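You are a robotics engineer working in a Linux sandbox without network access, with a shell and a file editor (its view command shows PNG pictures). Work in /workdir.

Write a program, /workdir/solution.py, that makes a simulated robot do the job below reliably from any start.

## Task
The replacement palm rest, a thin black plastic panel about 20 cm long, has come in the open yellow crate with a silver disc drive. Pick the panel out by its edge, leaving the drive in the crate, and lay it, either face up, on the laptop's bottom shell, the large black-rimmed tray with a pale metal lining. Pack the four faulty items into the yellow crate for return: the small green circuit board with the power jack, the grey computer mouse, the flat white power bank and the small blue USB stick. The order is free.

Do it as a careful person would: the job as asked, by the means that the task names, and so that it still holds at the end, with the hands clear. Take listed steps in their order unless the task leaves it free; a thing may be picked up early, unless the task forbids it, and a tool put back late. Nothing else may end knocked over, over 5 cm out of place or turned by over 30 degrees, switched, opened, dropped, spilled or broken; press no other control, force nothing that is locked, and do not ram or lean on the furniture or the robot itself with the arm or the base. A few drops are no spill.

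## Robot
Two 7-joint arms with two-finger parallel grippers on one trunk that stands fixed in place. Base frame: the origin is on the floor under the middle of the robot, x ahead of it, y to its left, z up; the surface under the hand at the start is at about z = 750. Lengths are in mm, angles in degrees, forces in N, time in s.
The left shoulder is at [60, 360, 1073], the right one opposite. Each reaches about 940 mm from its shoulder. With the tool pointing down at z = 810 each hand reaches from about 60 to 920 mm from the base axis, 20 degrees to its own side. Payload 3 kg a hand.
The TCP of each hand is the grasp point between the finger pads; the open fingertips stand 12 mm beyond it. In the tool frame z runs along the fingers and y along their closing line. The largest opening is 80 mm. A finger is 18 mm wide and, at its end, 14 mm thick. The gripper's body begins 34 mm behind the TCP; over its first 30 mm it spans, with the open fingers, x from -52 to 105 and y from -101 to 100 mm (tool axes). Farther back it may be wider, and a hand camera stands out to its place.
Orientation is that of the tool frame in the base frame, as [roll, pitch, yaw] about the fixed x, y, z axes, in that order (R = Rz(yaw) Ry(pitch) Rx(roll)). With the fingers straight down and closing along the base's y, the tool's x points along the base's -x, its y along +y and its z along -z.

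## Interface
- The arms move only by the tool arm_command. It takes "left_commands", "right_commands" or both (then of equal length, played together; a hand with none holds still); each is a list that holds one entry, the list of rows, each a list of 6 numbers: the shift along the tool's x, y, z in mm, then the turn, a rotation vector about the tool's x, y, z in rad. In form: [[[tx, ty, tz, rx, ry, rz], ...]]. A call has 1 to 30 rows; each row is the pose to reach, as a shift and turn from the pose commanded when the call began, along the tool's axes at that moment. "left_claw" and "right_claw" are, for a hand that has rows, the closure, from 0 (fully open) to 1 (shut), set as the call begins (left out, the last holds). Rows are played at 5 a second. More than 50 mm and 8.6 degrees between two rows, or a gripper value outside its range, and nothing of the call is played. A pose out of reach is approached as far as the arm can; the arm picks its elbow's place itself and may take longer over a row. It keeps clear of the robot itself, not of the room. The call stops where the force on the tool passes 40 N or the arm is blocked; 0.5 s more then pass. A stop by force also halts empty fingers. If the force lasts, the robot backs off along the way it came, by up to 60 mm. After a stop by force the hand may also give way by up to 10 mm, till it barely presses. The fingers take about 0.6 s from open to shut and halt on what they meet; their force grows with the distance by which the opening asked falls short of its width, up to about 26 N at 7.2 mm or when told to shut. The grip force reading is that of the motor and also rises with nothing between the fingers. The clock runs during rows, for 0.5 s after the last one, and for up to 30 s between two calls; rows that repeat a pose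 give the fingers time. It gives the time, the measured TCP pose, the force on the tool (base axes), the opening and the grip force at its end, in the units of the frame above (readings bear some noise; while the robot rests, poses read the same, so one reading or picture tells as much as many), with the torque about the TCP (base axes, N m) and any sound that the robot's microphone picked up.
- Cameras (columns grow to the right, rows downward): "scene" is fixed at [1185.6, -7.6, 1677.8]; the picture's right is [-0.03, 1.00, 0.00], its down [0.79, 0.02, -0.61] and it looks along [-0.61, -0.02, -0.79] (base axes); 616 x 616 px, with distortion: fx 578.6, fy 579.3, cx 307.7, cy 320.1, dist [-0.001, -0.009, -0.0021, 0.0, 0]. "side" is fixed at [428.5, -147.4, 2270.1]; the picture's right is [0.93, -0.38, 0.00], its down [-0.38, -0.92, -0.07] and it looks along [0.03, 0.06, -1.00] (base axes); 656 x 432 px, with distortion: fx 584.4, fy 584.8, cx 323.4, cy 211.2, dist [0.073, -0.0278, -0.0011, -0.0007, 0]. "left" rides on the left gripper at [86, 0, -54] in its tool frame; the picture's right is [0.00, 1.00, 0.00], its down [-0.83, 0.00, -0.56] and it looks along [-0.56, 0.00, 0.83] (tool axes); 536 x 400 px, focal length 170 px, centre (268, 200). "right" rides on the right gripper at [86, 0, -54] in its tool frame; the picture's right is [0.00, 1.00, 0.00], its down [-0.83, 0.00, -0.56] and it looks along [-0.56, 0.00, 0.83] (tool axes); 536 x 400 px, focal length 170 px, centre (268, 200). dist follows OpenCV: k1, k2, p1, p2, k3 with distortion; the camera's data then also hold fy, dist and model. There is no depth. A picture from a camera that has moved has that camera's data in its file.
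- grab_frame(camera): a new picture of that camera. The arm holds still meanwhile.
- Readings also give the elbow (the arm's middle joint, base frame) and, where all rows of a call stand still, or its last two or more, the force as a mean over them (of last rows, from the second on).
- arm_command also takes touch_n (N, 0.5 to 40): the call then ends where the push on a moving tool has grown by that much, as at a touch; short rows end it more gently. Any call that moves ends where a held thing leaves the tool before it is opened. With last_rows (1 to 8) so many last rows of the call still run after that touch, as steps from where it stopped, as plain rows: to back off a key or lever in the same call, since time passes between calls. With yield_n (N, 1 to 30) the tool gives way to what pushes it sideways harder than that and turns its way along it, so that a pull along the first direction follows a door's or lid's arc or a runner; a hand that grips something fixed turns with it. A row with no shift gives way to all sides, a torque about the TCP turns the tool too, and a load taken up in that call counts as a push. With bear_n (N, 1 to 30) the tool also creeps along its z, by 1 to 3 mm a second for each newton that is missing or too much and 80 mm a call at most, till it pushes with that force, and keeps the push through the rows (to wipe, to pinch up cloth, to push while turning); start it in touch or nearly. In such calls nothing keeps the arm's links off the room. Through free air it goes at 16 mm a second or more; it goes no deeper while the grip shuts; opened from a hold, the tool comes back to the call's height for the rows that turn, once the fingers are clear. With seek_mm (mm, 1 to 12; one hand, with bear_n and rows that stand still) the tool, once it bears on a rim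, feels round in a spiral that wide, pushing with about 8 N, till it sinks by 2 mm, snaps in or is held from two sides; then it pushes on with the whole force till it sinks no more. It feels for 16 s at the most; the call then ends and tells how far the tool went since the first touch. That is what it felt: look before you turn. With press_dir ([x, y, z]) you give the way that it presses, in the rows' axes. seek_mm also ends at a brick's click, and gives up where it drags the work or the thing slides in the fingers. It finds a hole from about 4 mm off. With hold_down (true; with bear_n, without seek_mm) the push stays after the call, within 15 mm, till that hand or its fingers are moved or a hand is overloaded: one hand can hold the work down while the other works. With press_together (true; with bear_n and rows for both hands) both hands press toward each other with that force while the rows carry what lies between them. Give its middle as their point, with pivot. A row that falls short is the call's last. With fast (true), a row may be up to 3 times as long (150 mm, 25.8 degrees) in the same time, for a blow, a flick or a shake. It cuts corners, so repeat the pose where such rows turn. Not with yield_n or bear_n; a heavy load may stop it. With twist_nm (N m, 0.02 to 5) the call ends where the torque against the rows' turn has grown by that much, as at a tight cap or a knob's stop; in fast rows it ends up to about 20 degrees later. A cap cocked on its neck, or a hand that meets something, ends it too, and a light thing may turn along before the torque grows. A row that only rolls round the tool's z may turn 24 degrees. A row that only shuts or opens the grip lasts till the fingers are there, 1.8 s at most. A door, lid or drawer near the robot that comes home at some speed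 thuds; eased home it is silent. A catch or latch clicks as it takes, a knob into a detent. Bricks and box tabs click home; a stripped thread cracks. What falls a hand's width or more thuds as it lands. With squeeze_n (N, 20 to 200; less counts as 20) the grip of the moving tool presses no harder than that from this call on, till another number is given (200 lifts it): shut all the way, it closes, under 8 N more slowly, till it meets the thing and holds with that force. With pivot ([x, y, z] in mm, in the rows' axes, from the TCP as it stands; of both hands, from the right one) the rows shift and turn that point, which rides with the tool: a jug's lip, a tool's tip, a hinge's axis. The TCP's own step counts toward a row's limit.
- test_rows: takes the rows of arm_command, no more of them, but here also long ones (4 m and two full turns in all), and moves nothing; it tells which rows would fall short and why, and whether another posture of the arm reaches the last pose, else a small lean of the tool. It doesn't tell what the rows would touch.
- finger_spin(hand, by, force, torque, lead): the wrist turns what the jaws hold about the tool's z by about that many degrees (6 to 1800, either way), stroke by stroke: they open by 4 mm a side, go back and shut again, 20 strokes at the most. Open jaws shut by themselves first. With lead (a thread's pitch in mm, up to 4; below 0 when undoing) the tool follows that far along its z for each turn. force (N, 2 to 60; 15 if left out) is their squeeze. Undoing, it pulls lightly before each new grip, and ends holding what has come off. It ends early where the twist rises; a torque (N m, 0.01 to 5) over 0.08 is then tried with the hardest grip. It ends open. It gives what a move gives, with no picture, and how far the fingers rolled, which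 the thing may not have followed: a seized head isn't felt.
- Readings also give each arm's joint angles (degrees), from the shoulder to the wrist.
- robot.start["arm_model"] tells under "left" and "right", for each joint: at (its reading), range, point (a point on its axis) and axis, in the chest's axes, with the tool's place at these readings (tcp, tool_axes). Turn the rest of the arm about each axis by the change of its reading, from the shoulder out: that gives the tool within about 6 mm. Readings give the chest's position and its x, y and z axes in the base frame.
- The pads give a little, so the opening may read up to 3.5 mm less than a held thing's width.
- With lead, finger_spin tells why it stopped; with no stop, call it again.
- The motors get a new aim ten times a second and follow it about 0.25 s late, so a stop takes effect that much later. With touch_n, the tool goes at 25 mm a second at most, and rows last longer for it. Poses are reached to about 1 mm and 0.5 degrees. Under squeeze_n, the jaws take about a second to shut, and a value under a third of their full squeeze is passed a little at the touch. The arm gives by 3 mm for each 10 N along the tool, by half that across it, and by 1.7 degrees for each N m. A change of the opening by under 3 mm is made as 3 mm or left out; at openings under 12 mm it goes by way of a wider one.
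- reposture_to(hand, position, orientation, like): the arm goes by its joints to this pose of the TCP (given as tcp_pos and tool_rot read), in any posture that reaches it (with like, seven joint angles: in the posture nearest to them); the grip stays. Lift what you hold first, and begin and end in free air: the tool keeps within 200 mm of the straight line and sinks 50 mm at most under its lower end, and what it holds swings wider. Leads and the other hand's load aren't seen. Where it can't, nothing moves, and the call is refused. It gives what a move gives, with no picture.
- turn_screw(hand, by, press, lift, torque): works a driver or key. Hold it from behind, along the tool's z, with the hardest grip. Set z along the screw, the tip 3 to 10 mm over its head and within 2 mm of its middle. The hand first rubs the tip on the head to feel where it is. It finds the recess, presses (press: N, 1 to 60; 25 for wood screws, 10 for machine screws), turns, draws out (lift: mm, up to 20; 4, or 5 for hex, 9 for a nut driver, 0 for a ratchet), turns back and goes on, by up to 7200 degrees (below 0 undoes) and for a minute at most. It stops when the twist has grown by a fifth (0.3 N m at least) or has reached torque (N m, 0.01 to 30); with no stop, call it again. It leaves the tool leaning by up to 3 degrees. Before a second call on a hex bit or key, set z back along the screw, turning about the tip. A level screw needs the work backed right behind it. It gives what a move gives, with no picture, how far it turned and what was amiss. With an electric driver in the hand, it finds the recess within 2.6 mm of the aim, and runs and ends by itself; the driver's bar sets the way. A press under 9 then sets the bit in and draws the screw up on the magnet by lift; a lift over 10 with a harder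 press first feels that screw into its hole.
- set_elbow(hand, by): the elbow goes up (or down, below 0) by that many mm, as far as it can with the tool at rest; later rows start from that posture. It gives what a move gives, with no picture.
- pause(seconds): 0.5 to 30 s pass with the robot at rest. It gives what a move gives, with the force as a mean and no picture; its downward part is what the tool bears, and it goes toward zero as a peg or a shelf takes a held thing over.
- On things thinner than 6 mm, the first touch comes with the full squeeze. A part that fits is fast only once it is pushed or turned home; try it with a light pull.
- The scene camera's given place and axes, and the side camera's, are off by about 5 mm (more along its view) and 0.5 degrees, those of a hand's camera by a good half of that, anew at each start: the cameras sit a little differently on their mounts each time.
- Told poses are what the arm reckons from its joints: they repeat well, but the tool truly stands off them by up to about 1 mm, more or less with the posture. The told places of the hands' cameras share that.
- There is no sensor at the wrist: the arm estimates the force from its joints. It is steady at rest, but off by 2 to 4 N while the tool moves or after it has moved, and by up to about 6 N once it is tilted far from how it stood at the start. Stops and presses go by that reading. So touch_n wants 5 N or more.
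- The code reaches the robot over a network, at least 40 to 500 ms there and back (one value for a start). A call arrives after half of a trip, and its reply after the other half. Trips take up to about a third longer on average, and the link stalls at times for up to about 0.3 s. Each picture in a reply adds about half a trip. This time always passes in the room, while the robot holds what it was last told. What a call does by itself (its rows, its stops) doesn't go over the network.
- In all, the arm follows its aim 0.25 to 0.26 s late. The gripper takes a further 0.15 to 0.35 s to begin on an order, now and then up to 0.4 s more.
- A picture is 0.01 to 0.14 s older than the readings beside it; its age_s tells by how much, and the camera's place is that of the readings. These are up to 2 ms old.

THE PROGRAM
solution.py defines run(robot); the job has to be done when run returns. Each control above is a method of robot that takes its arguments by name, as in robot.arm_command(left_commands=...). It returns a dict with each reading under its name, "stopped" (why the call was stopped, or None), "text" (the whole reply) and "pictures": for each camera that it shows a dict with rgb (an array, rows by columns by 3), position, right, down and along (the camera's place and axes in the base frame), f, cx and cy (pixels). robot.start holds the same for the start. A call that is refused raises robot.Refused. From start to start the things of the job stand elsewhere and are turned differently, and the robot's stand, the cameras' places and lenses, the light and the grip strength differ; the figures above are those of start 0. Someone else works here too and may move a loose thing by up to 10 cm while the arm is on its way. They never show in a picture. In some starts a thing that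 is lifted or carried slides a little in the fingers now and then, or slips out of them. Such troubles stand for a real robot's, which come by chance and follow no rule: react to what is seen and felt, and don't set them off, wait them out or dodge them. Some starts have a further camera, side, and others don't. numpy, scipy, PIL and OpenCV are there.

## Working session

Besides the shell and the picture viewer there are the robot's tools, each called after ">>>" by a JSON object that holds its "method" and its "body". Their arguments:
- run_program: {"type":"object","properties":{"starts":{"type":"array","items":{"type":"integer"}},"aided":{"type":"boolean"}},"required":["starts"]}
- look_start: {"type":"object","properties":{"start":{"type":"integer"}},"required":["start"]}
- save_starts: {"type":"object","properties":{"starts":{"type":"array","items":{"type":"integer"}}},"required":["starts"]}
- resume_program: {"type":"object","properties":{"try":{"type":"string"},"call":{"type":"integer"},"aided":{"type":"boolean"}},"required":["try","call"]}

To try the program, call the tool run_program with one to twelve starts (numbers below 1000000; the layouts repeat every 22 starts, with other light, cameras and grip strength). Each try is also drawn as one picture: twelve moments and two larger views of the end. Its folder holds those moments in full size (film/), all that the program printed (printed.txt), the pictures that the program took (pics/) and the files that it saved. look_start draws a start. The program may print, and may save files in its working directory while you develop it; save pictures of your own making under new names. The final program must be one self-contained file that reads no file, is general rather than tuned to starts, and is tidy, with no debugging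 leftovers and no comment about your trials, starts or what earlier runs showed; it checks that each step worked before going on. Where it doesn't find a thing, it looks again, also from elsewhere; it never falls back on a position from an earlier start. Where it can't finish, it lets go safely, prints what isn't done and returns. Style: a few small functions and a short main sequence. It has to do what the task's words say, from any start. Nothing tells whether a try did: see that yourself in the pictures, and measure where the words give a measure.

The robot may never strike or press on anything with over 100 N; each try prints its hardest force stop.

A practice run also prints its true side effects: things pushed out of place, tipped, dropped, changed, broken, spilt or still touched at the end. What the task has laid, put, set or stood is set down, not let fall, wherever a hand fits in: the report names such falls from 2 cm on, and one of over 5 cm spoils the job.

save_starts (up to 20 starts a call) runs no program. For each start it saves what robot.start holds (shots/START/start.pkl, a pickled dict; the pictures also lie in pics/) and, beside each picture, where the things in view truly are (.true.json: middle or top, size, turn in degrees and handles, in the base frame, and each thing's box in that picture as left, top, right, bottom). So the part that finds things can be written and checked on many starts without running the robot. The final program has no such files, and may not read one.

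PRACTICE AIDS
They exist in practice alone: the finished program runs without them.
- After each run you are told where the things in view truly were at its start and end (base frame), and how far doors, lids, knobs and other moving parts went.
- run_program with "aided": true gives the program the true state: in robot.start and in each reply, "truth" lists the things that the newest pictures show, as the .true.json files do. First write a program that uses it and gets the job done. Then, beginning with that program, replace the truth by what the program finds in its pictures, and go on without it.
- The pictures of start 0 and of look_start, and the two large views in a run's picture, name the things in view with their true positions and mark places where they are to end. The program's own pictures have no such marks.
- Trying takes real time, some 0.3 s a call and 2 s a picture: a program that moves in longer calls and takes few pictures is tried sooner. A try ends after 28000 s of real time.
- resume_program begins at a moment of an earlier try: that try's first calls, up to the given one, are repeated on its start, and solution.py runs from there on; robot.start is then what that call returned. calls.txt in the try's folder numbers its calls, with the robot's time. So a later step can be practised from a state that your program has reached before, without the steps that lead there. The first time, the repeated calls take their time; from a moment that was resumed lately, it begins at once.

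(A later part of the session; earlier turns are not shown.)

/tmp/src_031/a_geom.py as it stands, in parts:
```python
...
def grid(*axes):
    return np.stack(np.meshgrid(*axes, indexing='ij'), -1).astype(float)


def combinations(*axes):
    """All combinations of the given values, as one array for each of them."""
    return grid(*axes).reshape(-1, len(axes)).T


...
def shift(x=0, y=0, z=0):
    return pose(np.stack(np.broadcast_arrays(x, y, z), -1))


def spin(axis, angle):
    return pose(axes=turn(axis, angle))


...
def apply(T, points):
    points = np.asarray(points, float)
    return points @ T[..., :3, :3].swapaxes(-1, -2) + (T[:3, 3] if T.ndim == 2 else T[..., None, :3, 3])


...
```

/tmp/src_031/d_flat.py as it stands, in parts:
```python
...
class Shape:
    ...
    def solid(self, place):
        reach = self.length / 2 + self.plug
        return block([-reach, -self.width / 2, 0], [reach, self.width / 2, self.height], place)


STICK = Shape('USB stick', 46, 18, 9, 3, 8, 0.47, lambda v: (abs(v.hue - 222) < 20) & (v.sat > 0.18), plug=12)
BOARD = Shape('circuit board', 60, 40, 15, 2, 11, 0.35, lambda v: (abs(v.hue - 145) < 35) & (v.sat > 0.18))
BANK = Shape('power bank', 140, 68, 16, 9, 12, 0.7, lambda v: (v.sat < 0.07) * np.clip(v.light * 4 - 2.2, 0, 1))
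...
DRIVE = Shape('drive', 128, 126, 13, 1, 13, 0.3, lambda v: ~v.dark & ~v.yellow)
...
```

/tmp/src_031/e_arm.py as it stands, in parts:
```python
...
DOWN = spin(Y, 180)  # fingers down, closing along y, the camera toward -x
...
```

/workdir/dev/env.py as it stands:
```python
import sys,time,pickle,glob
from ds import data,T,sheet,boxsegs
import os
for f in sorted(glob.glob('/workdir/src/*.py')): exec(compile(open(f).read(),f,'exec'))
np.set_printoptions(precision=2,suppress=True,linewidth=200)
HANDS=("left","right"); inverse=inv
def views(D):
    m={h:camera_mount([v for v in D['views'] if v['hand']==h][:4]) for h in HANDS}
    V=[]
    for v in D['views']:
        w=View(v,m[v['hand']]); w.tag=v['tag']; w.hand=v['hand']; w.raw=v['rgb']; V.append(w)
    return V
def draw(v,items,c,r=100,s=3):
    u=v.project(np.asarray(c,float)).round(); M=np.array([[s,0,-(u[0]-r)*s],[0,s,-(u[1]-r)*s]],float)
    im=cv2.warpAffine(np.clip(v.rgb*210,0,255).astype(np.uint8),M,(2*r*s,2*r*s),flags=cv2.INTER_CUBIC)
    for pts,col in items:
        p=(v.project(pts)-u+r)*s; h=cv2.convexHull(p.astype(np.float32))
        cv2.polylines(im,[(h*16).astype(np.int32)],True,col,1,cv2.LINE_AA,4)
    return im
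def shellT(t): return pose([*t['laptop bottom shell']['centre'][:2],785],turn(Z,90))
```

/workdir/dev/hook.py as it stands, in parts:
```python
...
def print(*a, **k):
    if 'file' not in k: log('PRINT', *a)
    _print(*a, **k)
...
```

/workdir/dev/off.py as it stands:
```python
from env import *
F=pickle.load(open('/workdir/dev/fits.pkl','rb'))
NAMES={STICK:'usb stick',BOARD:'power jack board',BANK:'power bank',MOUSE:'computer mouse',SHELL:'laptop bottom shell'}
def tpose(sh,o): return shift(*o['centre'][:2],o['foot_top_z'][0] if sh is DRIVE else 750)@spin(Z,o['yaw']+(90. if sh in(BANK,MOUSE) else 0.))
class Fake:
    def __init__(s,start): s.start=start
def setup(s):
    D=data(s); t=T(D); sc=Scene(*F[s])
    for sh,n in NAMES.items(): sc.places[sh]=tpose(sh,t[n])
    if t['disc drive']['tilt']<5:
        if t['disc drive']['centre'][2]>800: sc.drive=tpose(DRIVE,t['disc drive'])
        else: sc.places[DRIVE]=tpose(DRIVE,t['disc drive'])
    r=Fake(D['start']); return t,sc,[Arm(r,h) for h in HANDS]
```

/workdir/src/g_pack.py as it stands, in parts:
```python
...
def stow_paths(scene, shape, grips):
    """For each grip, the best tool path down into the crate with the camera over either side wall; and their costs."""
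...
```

```bash
cd /workdir/dev; cat > t32.py <<'E'
from off import *
for s,sh in ((59,STICK),(48,BANK)):
    t,sc,arms=setup(s)
    if s%22 not in (1,10,15,16,19): sc.places.pop(DRIVE,None); sc.packed[DRIVE]=DRIVE.solid(shift(z=4)); sc.packed[BOARD]=BOARD.solid(shift(33,-65,17)); sc.packed[STICK]=STICK.solid(shift(-33,-65,17))
    reach=np.clip(sh.length/2-max(9,1.4*sh.radius),0,30)
    along,pitch=combinations(np.linspace(-reach,reach,5),[-12,0,15,30,45])
    G=shift(along,0,2.5+9*abs(np.sin(np.radians(pitch))))@DOWN@spin(Y,pitch)@shift(z=-12)
    P,C=stow_paths(sc,sh,G)
    for a,p,g,path,c in zip(along,pitch,G,P[:,0],C[:,0]):
        L=inv(sc.crate)@path[-1]; I=L@inv(g); m=apply(I,[0,0,sh.height/2]); low=apply(I,grid([-1,1],[0],[0]).reshape(-1,3)*sh.length/2)[:,2].min()
        print(sh.name[:5],'along %3.0f p %3.0f cost %4.1f tcp %s toolpitch %2.0f mid %s low %.0f'%(a,p,c,L[:3,3].round(),np.degrees(np.arcsin(L[2,0])),m.round(),low))
E
python t32.py
```

```text
USB s along -14 p -12 cost 14.0 tcp [-40. -65.  44.] toolpitch  8 mid [-28. -65.  27.] low 15
USB s along -14 p   0 cost 21.7 tcp [-40.  -5.  32.] toolpitch 24 mid [-31.  -5.  17.] low 4
USB s along -14 p  15 cost 21.9 tcp [-36.  -5.  38.] toolpitch 24 mid [-27.  -5.  25.] low 16
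USB s along -14 p  30 cost 25.0 tcp [-36.  -5.  38.] toolpitch 24 mid [-27.  -5.  26.] low 19
USB s along -14 p  45 cost 21.6 tcp [-40.  -5.  32.] toolpitch 24 mid [-30.  -5.  22.] low 10
USB s along  -7 p -12 cost 18.5 tcp [-36. -65.  44.] toolpitch  8 mid [-31. -65.  30.] low 18
USB s along  -7 p   0 cost 25.9 tcp [-32. -65.  44.] toolpitch  8 mid [-26. -65.  33.] low 25
USB s along  -7 p  15 cost 24.0 tcp [-32.  -5.  38.] toolpitch 16 mid [-28.  -5.  26.] low 21
USB s along  -7 p  30 cost 24.7 tcp [-36. -65.  44.] toolpitch  8 mid [-30. -65.  32.] low 20
USB s along  -7 p  45 cost 26.4 tcp [-40. -65.  44.] toolpitch  8 mid [-33. -65.  33.] low 15
USB s along   0 p -12 cost 23.7 tcp [-28. -65.  44.] toolpitch -0 mid [-28. -65.  32.] low 23
USB s along   0 p   0 cost 26.6 tcp [-28. -65.  44.] toolpitch -0 mid [-28. -65.  34.] low 30
USB s along   0 p  15 cost 21.9 tcp [-28. -65.  44.] toolpitch  8 mid [-30. -65.  32.] low 25
USB s along   0 p  30 cost 19.3 tcp [-28. -65.  44.] toolpitch  8 mid [-29. -65.  30.] low 17
USB s along   0 p  45 cost 17.6 tcp [-32. -65.  44.] toolpitch  8 mid [-31. -65.  29.] low 11
USB s along   7 p -12 cost 29.9 tcp [-20. -65.  44.] toolpitch  8 mid [-28. -65.  35.] low 23
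USB s along   7 p   0 cost 29.7 tcp [-20. -65.  44.] toolpitch  8 mid [-28. -65.  35.] low 27
USB s along   7 p  15 cost 20.4 tcp [-20. -65.  44.] toolpitch  8 mid [-29. -65.  31.] low 24
USB s along   7 p  30 cost 11.3 tcp [-28. -65.  44.] toolpitch -0 mid [-33. -65.  26.] low 11
USB s along   7 p  45 cost 17.2 tcp [-28. -65.  44.] toolpitch  8 mid [-33. -65.  24.] low 7
USB s along  14 p -12 cost 34.4 tcp [-16. -65.  44.] toolpitch  8 mid [-31. -65.  37.] low 25
USB s along  14 p   0 cost 43.6 tcp [-16. -65.  52.] toolpitch -0 mid [-30. -65.  42.] low 38
USB s along  14 p  15 cost 32.2 tcp [-16. -65.  52.] toolpitch -0 mid [-29. -65.  36.] low 26
USB s along  14 p  30 cost  7.5 tcp [-16. -65.  44.] toolpitch  8 mid [-30. -65.  25.] low 12
USB s along  14 p  45 cost 17.4 tcp [-24. -65.  44.] toolpitch  8 mid [-34. -65.  20.] low 3
power along -30 p -12 cost 28.1 tcp [-28.   1.  44.] toolpitch  8 mid [-0.  1. 25.] low -6
power along -30 p   0 cost  9.2 tcp [-28.   1.  44.] toolpitch  8 mid [ 1.  1. 33.] low 16
power along -30 p  15 cost  inf tcp [-28.   1.  38.] toolpitch 16 mid [-1.  1. 29.] low 20
power along -30 p  30 cost 11.5 tcp [-24.   1.  44.] toolpitch 16 mid [ 2.  1. 41.] low 16
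power along -30 p  45 cost 30.7 tcp [-24.   1.  50.] toolpitch 24 mid [-1.  1. 49.] low 16
power along -15 p -12 cost 10.9 tcp [-16.   1.  52.] toolpitch -0 mid [-1.  1. 40.] low 18
power along -15 p   0 cost  inf tcp [-16.   1.  52.] toolpitch -0 mid [-1.  1. 46.] low 38
power along -15 p  15 cost 24.7 tcp [-12.   1.  52.] toolpitch -0 mid [ 2.  1. 47.] low 21
power along -15 p  30 cost 33.5 tcp [-12.   1.  58.] toolpitch 16 mid [-1.  1. 51.] low 26
power along -15 p  45 cost 50.3 tcp [-12.   1.  58.] toolpitch 16 mid [-2.  1. 53.] low 12
power along   0 p -12 cost 56.8 tcp [-4. -5. 68.] toolpitch 16 mid [-6. -5. 60.] low 20
power along   0 p   0 cost 72.4 tcp [ 0.  1. 76.] toolpitch -0 mid [ 0.  1. 70.] low 62
power along   0 p  15 cost 68.7 tcp [ 0.  1. 76.] toolpitch -0 mid [-1.  1. 67.] low 41
power along   0 p  30 cost 43.3 tcp [ 4.  1. 66.] toolpitch  8 mid [ 2.  1. 55.] low 21
power along   0 p  45 cost 47.0 tcp [-4.  1. 68.] toolpitch 16 mid [-7.  1. 56.] low 15
power along  15 p -12 cost  inf tcp [ 12. -53.  76.] toolpitch -0 mid [ -2. -53.  71.] low 48
power along  15 p   0 cost  inf tcp [ 12. -53.  76.] toolpitch -0 mid [ -3. -53.  70.] low 62
power along  15 p  15 cost  inf tcp [ 12. -53.  76.] toolpitch -0 mid [ -3. -53.  63.] low 37
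power along  15 p  30 cost 52.5 tcp [12.  1. 76.] toolpitch -0 mid [-1.  1. 57.] low 15
power along  15 p  45 cost 70.0 tcp [ 4.  1. 66.] toolpitch  8 mid [-9.  1. 44.] low -4
power along  30 p -12 cost  inf tcp [ 12. -53.  76.] toolpitch -0 mid [-17. -53.  74.] low 51
power along  30 p   0 cost  inf tcp [ 12. -53.  76.] toolpitch -0 mid [-18. -53.  70.] low 62
power along  30 p  15 cost  inf tcp [ 12. -53.  76.] toolpitch -0 mid [-18. -53.  59.] low 33
power along  30 p  30 cost  inf tcp [ 12. -53.  76.] toolpitch -0 mid [-14. -53.  50.] low 8
power along  30 p  45 cost 83.3 tcp [12.  1. 76.] toolpitch -0 mid [-9.  1. 42.] low -13
```

```bash
cd /workdir; ./mk src/*.py dev/hook.py; rm -rf /tmp/src_032; cp -r src /tmp/src_032
```

```text
(no output)
```

>>> {"method": "run_program", "body": {"starts": [132,137,138,140,141,143,144,146,148,149,151,153], "aided": true}}

```text
start 132: the program ran to its end; ended at 383 s after 163 calls; force stops 0; side effects: none; picture: runs/032_start132/film.png
truly, at the start (base frame, mm): palm rest middle [460.0, -50.0, 881.0], turned 180.0 degrees; laptop bottom shell middle [831.0, -17.0, 775.0], turned 90.0 degrees; power bank middle [554.0, 332.0, 758.0], turned -73.0 degrees; parts bin middle [524.0, -16.0, 812.0], turned -130.0 degrees; power jack board middle [392.0, 188.0, 757.0], turned 86.0 degrees; computer mouse middle [456.0, -447.0, 769.0], turned -24.0 degrees; usb stick middle [561.0, 195.0, 754.0], turned 17.0 degrees; disc drive tray middle [452.0, -69.0, 889.0], slid to 0.0 (shut 0.0, open 95.0); disc drive middle [456.0, -58.0, 890.0], turned -173.0 degrees; tweezers leg middle [652.0, 253.0, 754.0], turned to -0.0 degrees (shut 0.0, open 6.0); tweezers middle [658.0, 256.0, 754.0], turned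 90.0 degrees; steel parts dish middle [730.0, 300.0, 759.0], turned 86.0 degrees; small plastic cup middle [700.0, 480.0, 772.0], turned 90.0 degrees
truly, at the end (base frame, mm): palm rest middle [832.0, -31.0, 786.0], turned -177.0 degrees; laptop bottom shell middle [831.0, -17.0, 775.0], turned 90.0 degrees; power bank middle [521.0, -20.0, 782.0], turned -40.0 degrees; parts bin middle [520.0, -20.0, 812.0], turned -130.0 degrees; power jack board middle [457.0, -12.0, 783.0], turned 50.0 degrees; computer mouse middle [519.0, -22.0, 809.0], turned -42.0 degrees; usb stick middle [459.0, 2.0, 771.0], turned 50.0 degrees
truly, parts that move: disc drive tray slides from 0 (shut) to 95 (open) mm: 0 at the start, 0 to 0 on the way, 0 at the end; tweezers leg turns from 0 (shut) to 6 (open) degrees: -0 at the start, -0 to -0 on the way, -0 at the end; bit case lid turns from 0 (shut) to 180 (open) degrees: 180 at the start, 180 to 180 on the way, 180 at the end; disc drive eject button slides from 0 (shut) to 2 (open) mm: -0 at the start, -0 to -0 on the way, -0 at the end; fan rotor turns from 0 (shut) to 360 (open) degrees: 0 at the start, 0 to 0 on the way, 0 at the end; bench socket switch turns from -14 (shut) to 14 (open) degrees: -14 at the start, -14 to -14 on the way, -14 at the end
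Setback: the power bank has moved
sim 383 s, real 476 s

start 137: the program ran to its end; ended at 401 s after 146 calls; force stops 0; side effects: none; picture: runs/032_start137/film.png
truly, at the start (base frame, mm): palm rest middle [360.0, -50.0, 881.0], turned -180.0 degrees; laptop bottom shell middle [731.0, -17.0, 775.0], turned 90.0 degrees; power bank middle [375.0, 356.0, 758.0], turned 112.0 degrees; parts bin middle [406.0, -104.0, 812.0], turned 35.0 degrees; power jack board middle [295.0, 130.0, 757.0], turned 120.0 degrees; computer mouse middle [489.0, -402.0, 769.0], turned 143.0 degrees; usb stick middle [380.0, 269.0, 754.0], turned 168.0 degrees; tweezers leg middle [552.0, 253.0, 754.0], turned to -0.0 degrees (shut 0.0, open 6.0); tweezers middle [558.0, 256.0, 754.0], turned 90.0 degrees; steel parts dish middle [630.0, 300.0, 759.0], turned 86.0 degrees; small plastic cup middle [600.0, 480.0, 772.0], turned 90.0 degrees; disc drive tray middle [352.0, -69.0, 889.0], slid to 0.0 (shut 0.0, open 95.0); disc drive middle [356.0, -58.0, 890.0], turned -173.0 degrees; soldering iron cord middle [732.0, -277.0, 777.0]; soldering iron plug middle [615.0, -470.0, 807.0], turned 90.0 degrees; foam swab middle [618.0, 534.0, 753.0], turned 1.0 degrees
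truly, at the end (base frame, mm): palm rest middle [735.0, -24.0, 786.0], turned -87.0 degrees; laptop bottom shell middle [731.0, -17.0, 775.0], turned 90.0 degrees; power bank middle [399.0, -107.0, 782.0], turned -56.0 degrees; parts bin middle [400.0, -109.0, 812.0], turned 34.0 degrees; power jack board middle [398.0, -168.0, 779.0], turned 22.0 degrees; computer mouse middle [406.0, -104.0, 808.0], turned 126.0 degrees; usb stick middle [408.0, -183.0, 771.0], turned -149.0 degrees
truly, parts that move: tweezers leg turns from 0 (shut) to 6 (open) degrees: -0 at the start, -0 to -0 on the way, -0 at the end; disc drive tray slides from 0 (shut) to 95 (open) mm: 0 at the start, 0 to 0 on the way, 0 at the end; bit case lid turns from 0 (shut) to 180 (open) degrees: 180 at the start, 180 to 180 on the way, 180 at the end; bench socket switch turns from -14 (shut) to 14 (open) degrees: -14 at the start, -14 to -14 on the way, -14 at the end; fan rotor turns from 0 (shut) to 360 (open) degrees: 0 at the start, 0 to 0 on the way, 0 at the end; multimeter dial turns from 0 (shut) to 120 (open) degrees: 0 at the start, 0 to 0 on the way, 0 at the end
sim 400 s, real 468 s

start 138: the program ran to its end; ended at 502 s after 212 calls; force stops 0; side effects: jack board was dropped, not set down; power jack board was let fall 10 cm into its place; picture: runs/032_start138/film.png
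truly, at the start (base frame, mm): palm rest middle [410.0, 0.0, 881.0], turned -180.0 degrees; laptop bottom shell middle [781.0, 33.0, 775.0], turned 90.0 degrees; power bank middle [541.0, 528.0, 758.0], turned -171.0 degrees; parts bin middle [454.0, 16.0, 812.0], turned -99.0 degrees; power jack board middle [387.0, 185.0, 757.0], turned 10.0 degrees; computer mouse middle [405.0, -365.0, 769.0], turned 15.0 degrees; usb stick middle [529.0, 174.0, 754.0], turned 112.0 degrees; disc drive eject button middle [427.0, -73.0, 890.0], slid to -0.0 (shut 0.0, open 2.0); disc drive tray middle [402.0, -19.0, 889.0], slid to 0.0 (shut 0.0, open 95.0); disc drive middle [406.0, -8.0, 890.0], turned -173.0 degrees; soldering iron cord middle [782.0, -227.0, 777.0]; soldering iron plug middle [665.0, -420.0, 807.0], turned 90.0 degrees; tweezers leg middle [602.0, 303.0, 754.0], turned to -0.0 degrees (shut 0.0, open 6.0); tweezers middle [608.0, 306.0, 754.0], turned 90.0 degrees
truly, at the end (base frame, mm): palm rest middle [781.0, 45.0, 788.0], turned 180.0 degrees; laptop bottom shell middle [781.0, 33.0, 775.0], turned 90.0 degrees; power bank middle [458.0, 24.0, 782.0], turned 170.0 degrees; parts bin middle [456.0, 24.0, 812.0], turned -100.0 degrees; power jack board middle [364.0, 23.0, 766.0], turned -101.0 degrees; computer mouse middle [458.0, 21.0, 809.0], turned -10.0 degrees; usb stick middle [408.0, 65.0, 776.0], turned 67.0 degrees
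truly, parts that move: disc drive eject button slides from 0 (shut) to 2 (open) mm: -0 at the start, -0 to -0 on the way, -0 at the end; disc drive tray slides from 0 (shut) to 95 (open) mm: 0 at the start, 0 to 0 on the way, 0 at the end; tweezers leg turns from 0 (shut) to 6 (open) degrees: -0 at the start, -0 to -0 on the way, -0 at the end; bench socket switch turns from -14 (shut) to 14 (open) degrees: -14 at the start, -14 to -14 on the way, -14 at the end; fan rotor turns from 0 (shut) to 360 (open) degrees: 0 at the start, 0 to 0 on the way, 0 at the end; hinge leaf turns from 0 (shut) to 175 (open) degrees: -0 at the start, -0 to -0 on the way, -0 at the end; bit case lid turns from 0 (shut) to 180 (open) degrees: 180 at the start, 180 to 180 on the way, 180 at the end; multimeter dial turns from 0 (shut) to 120 (open) degrees: 0 at the start, 0 to 0 on the way, 0 at the end
Setback: the right arm was stopped: stopped in row 10 (right hand): the held thing left the tool; the commanded pose is now the measured one
Setback: the right arm was stopped: stopped in row 9 (right hand): the held thing left the tool; the commanded pose is now the measured one
Setback: the left arm was stopped: stopped in row 10 (left hand): the held thing left the tool; the commanded pose is now the measured one
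sim 502 s, real 557 s

start 140: the program ran to its end; ended at 374 s after 146 calls; force stops 0; side effects: none; picture: runs/032_start140/film.png
truly, at the start (base frame, mm): palm rest middle [360.0, -50.0, 881.0], turned -180.0 degrees; laptop bottom shell middle [731.0, -17.0, 775.0], turned 90.0 degrees; power bank middle [468.0, 434.0, 758.0], turned -91.0 degrees; parts bin middle [400.0, -120.0, 812.0], turned 43.0 degrees; power jack board middle [387.0, 208.0, 757.0], turned 31.0 degrees; computer mouse middle [457.0, -330.0, 769.0], turned -86.0 degrees; usb stick middle [320.0, 95.0, 754.0], turned -139.0 degrees; disc drive middle [356.0, -58.0, 890.0], turned -173.0 degrees; disc drive tray middle [352.0, -69.0, 889.0], slid to 0.0 (shut 0.0, open 95.0); steel parts dish middle [630.0, 300.0, 759.0], turned 86.0 degrees; tweezers middle [558.0, 256.0, 754.0], turned 90.0 degrees; tweezers leg middle [552.0, 253.0, 754.0], turned to -0.0 degrees (shut 0.0, open 6.0); soldering iron cord middle [732.0, -277.0, 777.0]; laptop display middle [746.0, -31.0, 758.0], turned 90.0 degrees; modem card middle [778.0, 265.0, 754.0], turned 78.0 degrees; small plastic cup middle [600.0, 480.0, 772.0], turned 90.0 degrees
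truly, at the end (base frame, mm): palm rest middle [733.0, -28.0, 786.0], turned 180.0 degrees; laptop bottom shell middle [731.0, -17.0, 775.0], turned 90.0 degrees; power bank middle [395.0, -124.0, 782.0], turned 133.0 degrees; parts bin middle [395.0, -124.0, 812.0], turned 43.0 degrees; power jack board middle [406.0, -187.0, 774.0], turned 41.0 degrees; computer mouse middle [396.0, -122.0, 809.0], turned -40.0 degrees; usb stick middle [426.0, -207.0, 763.0], turned -135.0 degrees
truly, parts that move: disc drive tray slides from 0 (shut) to 95 (open) mm: 0 at the start, 0 to 0 on the way, 0 at the end; tweezers leg turns from 0 (shut) to 6 (open) degrees: -0 at the start, -0 to -0 on the way, -0 at the end; bit case lid turns from 0 (shut) to 180 (open) degrees: 180 at the start, 180 to 180 on the way, 180 at the end; bench socket switch turns from -14 (shut) to 14 (open) degrees: -14 at the start, -14 to -14 on the way, -14 at the end; fan rotor turns from 0 (shut) to 360 (open) degrees: 0 at the start, 0 to 0 on the way, 0 at the end; multimeter dial turns from 0 (shut) to 120 (open) degrees: 0 at the start, 0 to 0 on the way, 0 at the end
sim 373 s, real 442 s

start 141: the program ran to its end; ended at 391 s after 158 calls; force stops 0; side effects: none; picture: runs/032_start141/film.png
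truly, at the start (base frame, mm): palm rest middle [460.0, -50.0, 881.0], turned -180.0 degrees; laptop bottom shell middle [831.0, -17.0, 775.0], turned 90.0 degrees; power bank middle [441.0, 454.0, 757.0], turned -85.0 degrees; parts bin middle [445.0, -106.0, 812.0], turned -177.0 degrees; power jack board middle [398.0, 216.0, 757.0], turned -152.0 degrees; computer mouse middle [436.0, -336.0, 769.0], turned 24.0 degrees; usb stick middle [486.0, 163.0, 754.0], turned 20.0 degrees; disc drive eject button middle [477.0, -123.0, 890.0], slid to -0.0 (shut 0.0, open 2.0); disc drive tray middle [452.0, -69.0, 889.0], slid to 0.0 (shut 0.0, open 95.0); disc drive middle [456.0, -58.0, 890.0], turned -173.0 degrees; tweezers leg middle [652.0, 253.0, 754.0], turned to -0.0 degrees (shut 0.0, open 6.0); tweezers middle [658.0, 256.0, 754.0], turned 90.0 degrees; small plastic cup middle [700.0, 480.0, 772.0], turned 90.0 degrees; steel parts dish middle [730.0, 300.0, 759.0], turned 86.0 degrees; soldering iron cord middle [832.0, -277.0, 777.0]; foam swab middle [718.0, 534.0, 753.0], turned 1.0 degrees
truly, at the end (base frame, mm): palm rest middle [810.0, -21.0, 786.0], turned 177.0 degrees; laptop bottom shell middle [831.0, -17.0, 775.0], turned 90.0 degrees; power bank middle [435.0, -106.0, 782.0], turned -86.0 degrees; parts bin middle [435.0, -105.0, 812.0], turned -176.0 degrees; power jack board middle [399.0, -47.0, 783.0], turned -177.0 degrees; computer mouse middle [436.0, -106.0, 809.0], turned 92.0 degrees; usb stick middle [412.0, -39.0, 771.0], turned 4.0 degrees
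truly, parts that move: disc drive eject button slides from 0 (shut) to 2 (open) mm: -0 at the start, -0 to -0 on the way, -0 at the end; disc drive tray slides from 0 (shut) to 95 (open) mm: 0 at the start, 0 to 0 on the way, -0 at the end; tweezers leg turns from 0 (shut) to 6 (open) degrees: -0 at the start, -0 to -0 on the way, -0 at the end; fan rotor turns from 0 (shut) to 360 (open) degrees: 0 at the start, 0 to 0 on the way, 0 at the end; bit case lid turns from 0 (shut) to 180 (open) degrees: 180 at the start, 180 to 180 on the way, 180 at the end; multimeter dial turns from 0 (shut) to 120 (open) degrees: 0 at the start, 0 to 0 on the way, 0 at the end; bench socket switch turns from -14 (shut) to 14 (open) degrees: -14 at the start, -14 to -14 on the way, -14 at the end
Setback: the left arm was stopped: stopped in row 5 (left hand): the held thing left the tool; the commanded pose is now the measured one
Setback: the USB stick has moved
sim 391 s, real 528 s

start 143: the program ran to its end; ended at 332 s after 147 calls; force stops 0; side effects: none; picture: runs/032_start143/film.png
truly, at the start (base frame, mm): palm rest middle [311.0, -37.0, 841.0], turned -179.0 degrees; laptop bottom shell middle [681.0, 33.0, 775.0], turned 90.0 degrees; power bank middle [395.0, 302.0, 758.0], turned -87.0 degrees; parts bin middle [326.0, -76.0, 812.0], turned -89.0 degrees; power jack board middle [256.0, 160.0, 757.0], turned 19.0 degrees; computer mouse middle [285.0, -367.0, 769.0], turned -69.0 degrees; usb stick middle [340.0, 164.0, 754.0], turned -71.0 degrees; soldering iron cord middle [682.0, -227.0, 777.0]; soldering iron plug middle [565.0, -420.0, 807.0], turned 90.0 degrees; display hinge rail middle [741.0, -165.0, 754.0], turned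 177.0 degrees; copper braid coil middle [793.0, -183.0, 752.0], turned 90.0 degrees; card reader board middle [812.0, -223.0, 751.0], turned 90.0 degrees; bench socket switch middle [565.0, -499.0, 789.0], turned to -14.0 degrees (shut -14.0, open 14.0); soldering iron middle [811.0, -226.0, 764.0], turned -85.0 degrees; keyboard brush middle [863.0, -267.0, 761.0], turned 99.0 degrees; tweezers middle [508.0, 306.0, 754.0], turned 90.0 degrees
truly, at the end (base frame, mm): palm rest middle [680.0, 60.0, 784.0], turned 2.0 degrees; laptop bottom shell middle [681.0, 33.0, 775.0], turned 90.0 degrees; power bank middle [328.0, -75.0, 782.0], turned -179.0 degrees; parts bin middle [326.0, -75.0, 812.0], turned -89.0 degrees; power jack board middle [242.0, -44.0, 767.0], turned -93.0 degrees; computer mouse middle [329.0, -62.0, 808.0], turned -175.0 degrees; usb stick middle [270.0, -57.0, 771.0], turned -89.0 degrees
truly, parts that move: bench socket switch turns from -14 (shut) to 14 (open) degrees: -14 at the start, -14 to -14 on the way, -14 at the end; tweezers leg turns from 0 (shut) to 6 (open) degrees: -0 at the start, -0 to -0 on the way, -0 at the end; bit case lid turns from 0 (shut) to 180 (open) degrees: 180 at the start, 180 to 180 on the way, 180 at the end; fan rotor turns from 0 (shut) to 360 (open) degrees: 0 at the start, 0 to 0 on the way, 0 at the end; disc drive tray slides from 0 (shut) to 95 (open) mm: 0 at the start, 0 to 0 on the way, 0 at the end; hinge leaf turns from 0 (shut) to 175 (open) degrees: -0 at the start, -0 to -0 on the way, -0 at the end
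sim 332 s, real 427 s

start 144: the program ran to its end; ended at 503 s after 194 calls; force stops 0; side effects: none; picture: runs/032_start144/film.png
truly, at the start (base frame, mm): palm rest middle [414.0, -26.0, 847.0], turned -175.0 degrees; laptop bottom shell middle [781.0, 33.0, 775.0], turned 90.0 degrees; power bank middle [428.0, 360.0, 758.0], turned -136.0 degrees; parts bin middle [425.0, -75.0, 812.0], turned 95.0 degrees; power jack board middle [550.0, 156.0, 757.0], turned 173.0 degrees; computer mouse middle [489.0, -406.0, 769.0], turned -154.0 degrees; usb stick middle [501.0, 229.0, 754.0], turned 141.0 degrees; disc drive middle [414.0, -53.0, 816.0], turned -175.0 degrees; disc drive tray middle [410.0, -58.0, 806.0], slid to 0.0 (shut 0.0, open 95.0); tweezers leg middle [602.0, 303.0, 754.0], turned to -0.0 degrees (shut 0.0, open 6.0); tweezers middle [608.0, 306.0, 754.0], turned 90.0 degrees; soldering iron plug middle [665.0, -420.0, 807.0], turned 90.0 degrees; steel parts dish middle [680.0, 350.0, 759.0], turned 86.0 degrees
truly, at the end (base frame, mm): palm rest middle [779.0, 43.0, 784.0], turned 176.0 degrees; laptop bottom shell middle [781.0, 33.0, 775.0], turned 90.0 degrees; power bank middle [425.0, -75.0, 782.0], turned -175.0 degrees; parts bin middle [425.0, -75.0, 812.0], turned 95.0 degrees; power jack board middle [481.0, -103.0, 774.0], turned 94.0 degrees; computer mouse middle [424.0, -77.0, 810.0], turned 8.0 degrees; usb stick middle [510.0, -35.0, 758.0], turned 93.0 degrees
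truly, parts that move: disc drive tray slides from 0 (shut) to 95 (open) mm: 0 at the start, 0 to 0 on the way, 0 at the end; tweezers leg turns from 0 (shut) to 6 (open) degrees: -0 at the start, -0 to -0 on the way, -0 at the end; bit case lid turns from 0 (shut) to 180 (open) degrees: 180 at the start, 180 to 180 on the way, 180 at the end; bench socket switch turns from -14 (shut) to 14 (open) degrees: -14 at the start, -14 to -14 on the way, -14 at the end; fan rotor turns from 0 (shut) to 360 (open) degrees: 0 at the start, 0 to 0 on the way, 0 at the end; hinge leaf turns from 0 (shut) to 175 (open) degrees: -0 at the start, -0 to -0 on the way, -0 at the end; multimeter dial turns from 0 (shut) to 120 (open) degrees: 0 at the start, 0 to 0 on the way, 0 at the end; board holder jaw slides from 0 (shut) to 60 (open) mm: -0 at the start, -0 to -0 on the way, -0 at the end
Setback: the left arm was stopped: stopped in row 13 (left hand): the held thing left the tool; the commanded pose is now the measured one
Setback: the left arm was stopped: stopped in row 4 (left hand): the held thing left the tool; the commanded pose is now the measured one
Setback: the left arm was stopped: stopped in row 12 (left hand): the held thing left the tool; the commanded pose is now the measured one
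sim 502 s, real 568 s

start 146: the program ran to its end; ended at 339 s after 143 calls; force stops 0; side effects: none; picture: runs/032_start146/film.png
truly, at the start (base frame, mm): palm rest middle [410.0, 0.0, 881.0], turned -180.0 degrees; laptop bottom shell middle [781.0, 33.0, 775.0], turned 90.0 degrees; power bank middle [448.0, 549.0, 757.0], turned 44.0 degrees; parts bin middle [446.0, -38.0, 812.0], turned 124.0 degrees; power jack board middle [536.0, 293.0, 757.0], turned -14.0 degrees; computer mouse middle [380.0, -364.0, 769.0], turned -21.0 degrees; usb stick middle [461.0, 204.0, 754.0], turned 92.0 degrees; disc drive tray middle [402.0, -19.0, 889.0], slid to 0.0 (shut 0.0, open 95.0); disc drive middle [406.0, -8.0, 890.0], turned -173.0 degrees; tweezers leg middle [602.0, 303.0, 754.0], turned to -0.0 degrees (shut 0.0, open 6.0); tweezers middle [608.0, 306.0, 754.0], turned 90.0 degrees; steel parts dish middle [680.0, 350.0, 759.0], turned 86.0 degrees; soldering iron cord middle [782.0, -227.0, 777.0]; soldering iron plug middle [665.0, -420.0, 807.0], turned 90.0 degrees; small plastic cup middle [650.0, 530.0, 772.0], turned 90.0 degrees
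truly, at the end (base frame, mm): palm rest middle [797.0, 34.0, 784.0], turned 92.0 degrees; laptop bottom shell middle [781.0, 33.0, 775.0], turned 90.0 degrees; power bank middle [479.0, -22.0, 790.0], turned 33.0 degrees; parts bin middle [451.0, -41.0, 812.0], turned 123.0 degrees; power jack board middle [478.0, 3.0, 774.0], turned -59.0 degrees; computer mouse middle [427.0, -52.0, 792.0], turned 32.0 degrees; usb stick middle [500.0, 37.0, 758.0], turned 147.0 degrees
truly, parts that move: disc drive tray slides from 0 (shut) to 95 (open) mm: 0 at the start, 0 to 0 on the way, 0 at the end; tweezers leg turns from 0 (shut) to 6 (open) degrees: -0 at the start, -0 to -0 on the way, -0 at the end; bit case lid turns from 0 (shut) to 180 (open) degrees: 180 at the start, 180 to 180 on the way, 180 at the end; bench socket switch turns from -14 (shut) to 14 (open) degrees: -14 at the start, -14 to -14 on the way, -14 at the end; disc drive eject button slides from 0 (shut) to 2 (open) mm: -0 at the start, -0 to -0 on the way, -0 at the end; fan rotor turns from 0 (shut) to 360 (open) degrees: 0 at the start, 0 to 0 on the way, 0 at the end; multimeter dial turns from 0 (shut) to 120 (open) degrees: 0 at the start, 0 to 0 on the way, 0 at the end
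sim 339 s, real 438 s

start 148: the program ran to its end; ended at 471 s after 204 calls; force stops 0; side effects: none; picture: runs/032_start148/film.png
truly, at the start (base frame, mm): palm rest middle [395.0, -44.0, 832.0], turned -167.0 degrees; laptop bottom shell middle [781.0, -17.0, 775.0], turned 90.0 degrees; power bank middle [360.0, 326.0, 758.0], turned 168.0 degrees; parts bin middle [490.0, 7.0, 812.0], turned 13.0 degrees; power jack board middle [339.0, 133.0, 757.0], turned 98.0 degrees; computer mouse middle [543.0, -450.0, 769.0], turned -105.0 degrees; usb stick middle [464.0, 383.0, 754.0], turned 28.0 degrees; tweezers leg middle [602.0, 253.0, 754.0], turned to -0.0 degrees (shut 0.0, open 6.0); tweezers middle [608.0, 256.0, 754.0], turned 90.0 degrees; disc drive middle [359.0, -56.0, 804.0], turned -167.0 degrees; disc drive tray middle [359.0, -67.0, 800.0], slid to 0.0 (shut 0.0, open 95.0); steel parts dish middle [680.0, 300.0, 759.0], turned 86.0 degrees; small plastic cup middle [650.0, 480.0, 772.0], turned 90.0 degrees; soldering iron cord middle [782.0, -277.0, 777.0]
truly, at the end (base frame, mm): palm rest middle [780.0, -30.0, 786.0], turned -89.0 degrees; laptop bottom shell middle [781.0, -17.0, 775.0], turned 90.0 degrees; power bank middle [502.0, -21.0, 774.0], turned 103.0 degrees; parts bin middle [496.0, 9.0, 812.0], turned 13.0 degrees; power jack board middle [469.0, -41.0, 762.0], turned -175.0 degrees; computer mouse middle [493.0, 43.0, 773.0], turned -82.0 degrees; usb stick middle [509.0, -85.0, 758.0], turned 20.0 degrees
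truly, parts that move: tweezers leg turns from 0 (shut) to 6 (open) degrees: -0 at the start, -0 to -0 on the way, -0 at the end; disc drive tray slides from 0 (shut) to 95 (open) mm: 0 at the start, 0 to 0 on the way, 0 at the end; bit case lid turns from 0 (shut) to 180 (open) degrees: 180 at the start, 180 to 180 on the way, 180 at the end; bench socket switch turns from -14 (shut) to 14 (open) degrees: -14 at the start, -14 to -14 on the way, -14 at the end; fan rotor turns from 0 (shut) to 360 (open) degrees: 0 at the start, 0 to 0 on the way, 0 at the end; multimeter dial turns from 0 (shut) to 120 (open) degrees: 0 at the start, 0 to 0 on the way, 0 at the end; board holder jaw slides from 0 (shut) to 60 (open) mm: -0 at the start, -0 to -0 on the way, -0 at the end; disc drive eject button slides from 0 (shut) to 2 (open) mm: -0 at the start, -0 to -0 on the way, -0 at the end
The drive is not seen lying in the crate; it is left where it is.
Setback: the right arm was stopped: stopped in row 5 (right hand): the held thing left the tool; the commanded pose is now the measured one
sim 470 s, real 563 s

start 149: the program ran to its end; ended at 317 s after 138 calls; force stops 0; side effects: none; picture: runs/032_start149/film.png
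truly, at the start (base frame, mm): palm rest middle [360.0, -100.0, 881.0], turned -180.0 degrees; laptop bottom shell middle [731.0, -67.0, 775.0], turned 90.0 degrees; power bank middle [421.0, 464.0, 757.0], turned 20.0 degrees; parts bin middle [381.0, -57.0, 812.0], turned 26.0 degrees; power jack board middle [416.0, 149.0, 757.0], turned 172.0 degrees; computer mouse middle [357.0, -383.0, 769.0], turned -110.0 degrees; usb stick middle [323.0, 130.0, 754.0], turned 40.0 degrees; disc drive middle [356.0, -108.0, 890.0], turned -173.0 degrees; disc drive tray middle [352.0, -119.0, 889.0], slid to 0.0 (shut 0.0, open 95.0); small plastic cup middle [600.0, 430.0, 772.0], turned 90.0 degrees; steel parts dish middle [630.0, 250.0, 759.0], turned 86.0 degrees; tweezers leg middle [552.0, 203.0, 754.0], turned to -0.0 degrees (shut 0.0, open 6.0); tweezers middle [558.0, 206.0, 754.0], turned 90.0 degrees
truly, at the end (base frame, mm): palm rest middle [737.0, -55.0, 783.0], turned -104.0 degrees; laptop bottom shell middle [731.0, -67.0, 775.0], turned 90.0 degrees; power bank middle [373.0, -61.0, 782.0], turned -65.0 degrees; parts bin middle [373.0, -61.0, 812.0], turned 25.0 degrees; power jack board middle [372.0, -134.0, 783.0], turned -158.0 degrees; computer mouse middle [375.0, -65.0, 809.0], turned -69.0 degrees; usb stick middle [377.0, -125.0, 771.0], turned 46.0 degrees
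truly, parts that move: disc drive tray slides from 0 (shut) to 95 (open) mm: 0 at the start, 0 to 0 on the way, 0 at the end; tweezers leg turns from 0 (shut) to 6 (open) degrees: -0 at the start, -0 to -0 on the way, -0 at the end; multimeter dial turns from 0 (shut) to 120 (open) degrees: 0 at the start, 0 to 0 on the way, 0 at the end; bit case lid turns from 0 (shut) to 180 (open) degrees: 180 at the start, 180 to 180 on the way, 180 at the end; bench socket switch turns from -14 (shut) to 14 (open) degrees: -14 at the start, -14 to -14 on the way, -14 at the end; fan rotor turns from 0 (shut) to 360 (open) degrees: 0 at the start, 0 to 0 on the way, 0 at the end
sim 317 s, real 412 s

start 151: the program ran to its end; ended at 484 s after 195 calls; force stops 0; side effects: none; picture: runs/032_start151/film.png
truly, at the start (base frame, mm): palm rest middle [499.0, -14.0, 834.0], turned 171.0 degrees; laptop bottom shell middle [881.0, 33.0, 775.0], turned 90.0 degrees; power bank middle [552.0, 419.0, 758.0], turned 74.0 degrees; parts bin middle [597.0, -26.0, 812.0], turned -9.0 degrees; power jack board middle [471.0, 266.0, 757.0], turned -43.0 degrees; computer mouse middle [580.0, -432.0, 769.0], turned 68.0 degrees; usb stick middle [608.0, 219.0, 754.0], turned -31.0 degrees; disc drive middle [477.0, -29.0, 811.0], turned 171.0 degrees; disc drive tray middle [475.0, -39.0, 806.0], slid to 0.0 (shut 0.0, open 95.0); tweezers leg middle [702.0, 303.0, 754.0], turned to -0.0 degrees (shut 0.0, open 6.0); tweezers middle [708.0, 306.0, 754.0], turned 90.0 degrees
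truly, at the end (base frame, mm): palm rest middle [882.0, 15.0, 786.0], turned -84.0 degrees; laptop bottom shell middle [881.0, 33.0, 775.0], turned 90.0 degrees; power bank middle [599.0, -62.0, 780.0], turned -98.0 degrees; parts bin middle [605.0, -27.0, 812.0], turned -8.0 degrees; power jack board middle [608.0, -64.0, 761.0], turned 11.0 degrees; computer mouse middle [606.0, -32.0, 806.0], turned 77.0 degrees; usb stick middle [629.0, -100.0, 758.0], turned 14.0 degrees
truly, parts that move: disc drive tray slides from 0 (shut) to 95 (open) mm: 0 at the start, 0 to 0 on the way, 0 at the end; tweezers leg turns from 0 (shut) to 6 (open) degrees: -0 at the start, -0 to -0 on the way, -0 at the end; fan rotor turns from 0 (shut) to 360 (open) degrees: 0 at the start, 0 to 0 on the way, 0 at the end; bit case lid turns from 0 (shut) to 180 (open) degrees: 180 at the start, 180 to 180 on the way, 180 at the end; multimeter dial turns from 0 (shut) to 120 (open) degrees: 0 at the start, 0 to 0 on the way, 0 at the end; bench socket switch turns from -14 (shut) to 14 (open) degrees: -14 at the start, -14 to -14 on the way, -14 at the end; disc drive eject button slides from 0 (shut) to 2 (open) mm: -0 at the start, -0 to -0 on the way, -0 at the end
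The drive is not seen lying in the crate; it is left where it is.
sim 484 s, real 530 s

start 153: the program ran to its end; ended at 418 s after 202 calls; force stops 0; side effects: none; picture: runs/032_start153/film.png
truly, at the start (base frame, mm): palm rest middle [360.0, -100.0, 881.0], turned -180.0 degrees; laptop bottom shell middle [731.0, -67.0, 775.0], turned 90.0 degrees; power bank middle [397.0, 459.0, 757.0], turned -165.0 degrees; parts bin middle [412.0, -129.0, 812.0], turned -88.0 degrees; power jack board middle [376.0, 294.0, 757.0], turned -54.0 degrees; computer mouse middle [374.0, -367.0, 769.0], turned 31.0 degrees; usb stick middle [505.0, 129.0, 754.0], turned 48.0 degrees; disc drive eject button middle [377.0, -173.0, 890.0], slid to -0.0 (shut 0.0, open 2.0); disc drive middle [356.0, -108.0, 890.0], turned -173.0 degrees; disc drive tray middle [352.0, -119.0, 889.0], slid to 0.0 (shut 0.0, open 95.0); steel parts dish middle [630.0, 250.0, 759.0], turned 86.0 degrees; tweezers leg middle [552.0, 203.0, 754.0], turned to -0.0 degrees (shut 0.0, open 6.0); tweezers middle [558.0, 206.0, 754.0], turned 90.0 degrees; modem card middle [778.0, 215.0, 754.0], turned 78.0 degrees; small plastic cup middle [600.0, 430.0, 772.0], turned 90.0 degrees; soldering iron cord middle [732.0, -327.0, 777.0]
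truly, at the end (base frame, mm): palm rest middle [734.0, -71.0, 787.0], turned 176.0 degrees; laptop bottom shell middle [731.0, -68.0, 775.0], turned 90.0 degrees; power bank middle [414.0, -131.0, 782.0], turned -178.0 degrees; parts bin middle [412.0, -132.0, 812.0], turned -88.0 degrees; power jack board middle [358.0, -101.0, 783.0], turned -89.0 degrees; computer mouse middle [414.0, -137.0, 808.0], turned 0.0 degrees; usb stick middle [352.0, -103.0, 771.0], turned 91.0 degrees
truly, parts that move: disc drive eject button slides from 0 (shut) to 2 (open) mm: -0 at the start, -0 to -0 on the way, -0 at the end; disc drive tray slides from 0 (shut) to 95 (open) mm: 0 at the start, 0 to 0 on the way, 0 at the end; tweezers leg turns from 0 (shut) to 6 (open) degrees: -0 at the start, -0 to -0 on the way, -0 at the end; multimeter dial turns from 0 (shut) to 120 (open) degrees: 0 at the start, 0 to 0 on the way, 0 at the end; bit case lid turns from 0 (shut) to 180 (open) degrees: 180 at the start, 180 to 180 on the way, 180 at the end; bench socket switch turns from -14 (shut) to 14 (open) degrees: -14 at the start, -14 to -14 on the way, -14 at the end; fan rotor turns from 0 (shut) to 360 (open) degrees: 0 at the start, 0 to 0 on the way, 0 at the end
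Setback: the left arm was stopped: stopped in row 1 (left hand): the held thing left the tool; the commanded pose is now the measured one
Setback: the USB stick has moved
Setback: the left arm was stopped: stopped in row 5 (left hand): the held thing left the tool; the commanded pose is now the measured one
Setback: the left arm was stopped: stopped in row 4 (left hand): the held thing left the tool; the commanded pose is now the measured one
Setback: the left arm was stopped: stopped in row 7 (left hand): the held thing left the tool; the commanded pose is now the measured one
sim 418 s, real 523 s
```

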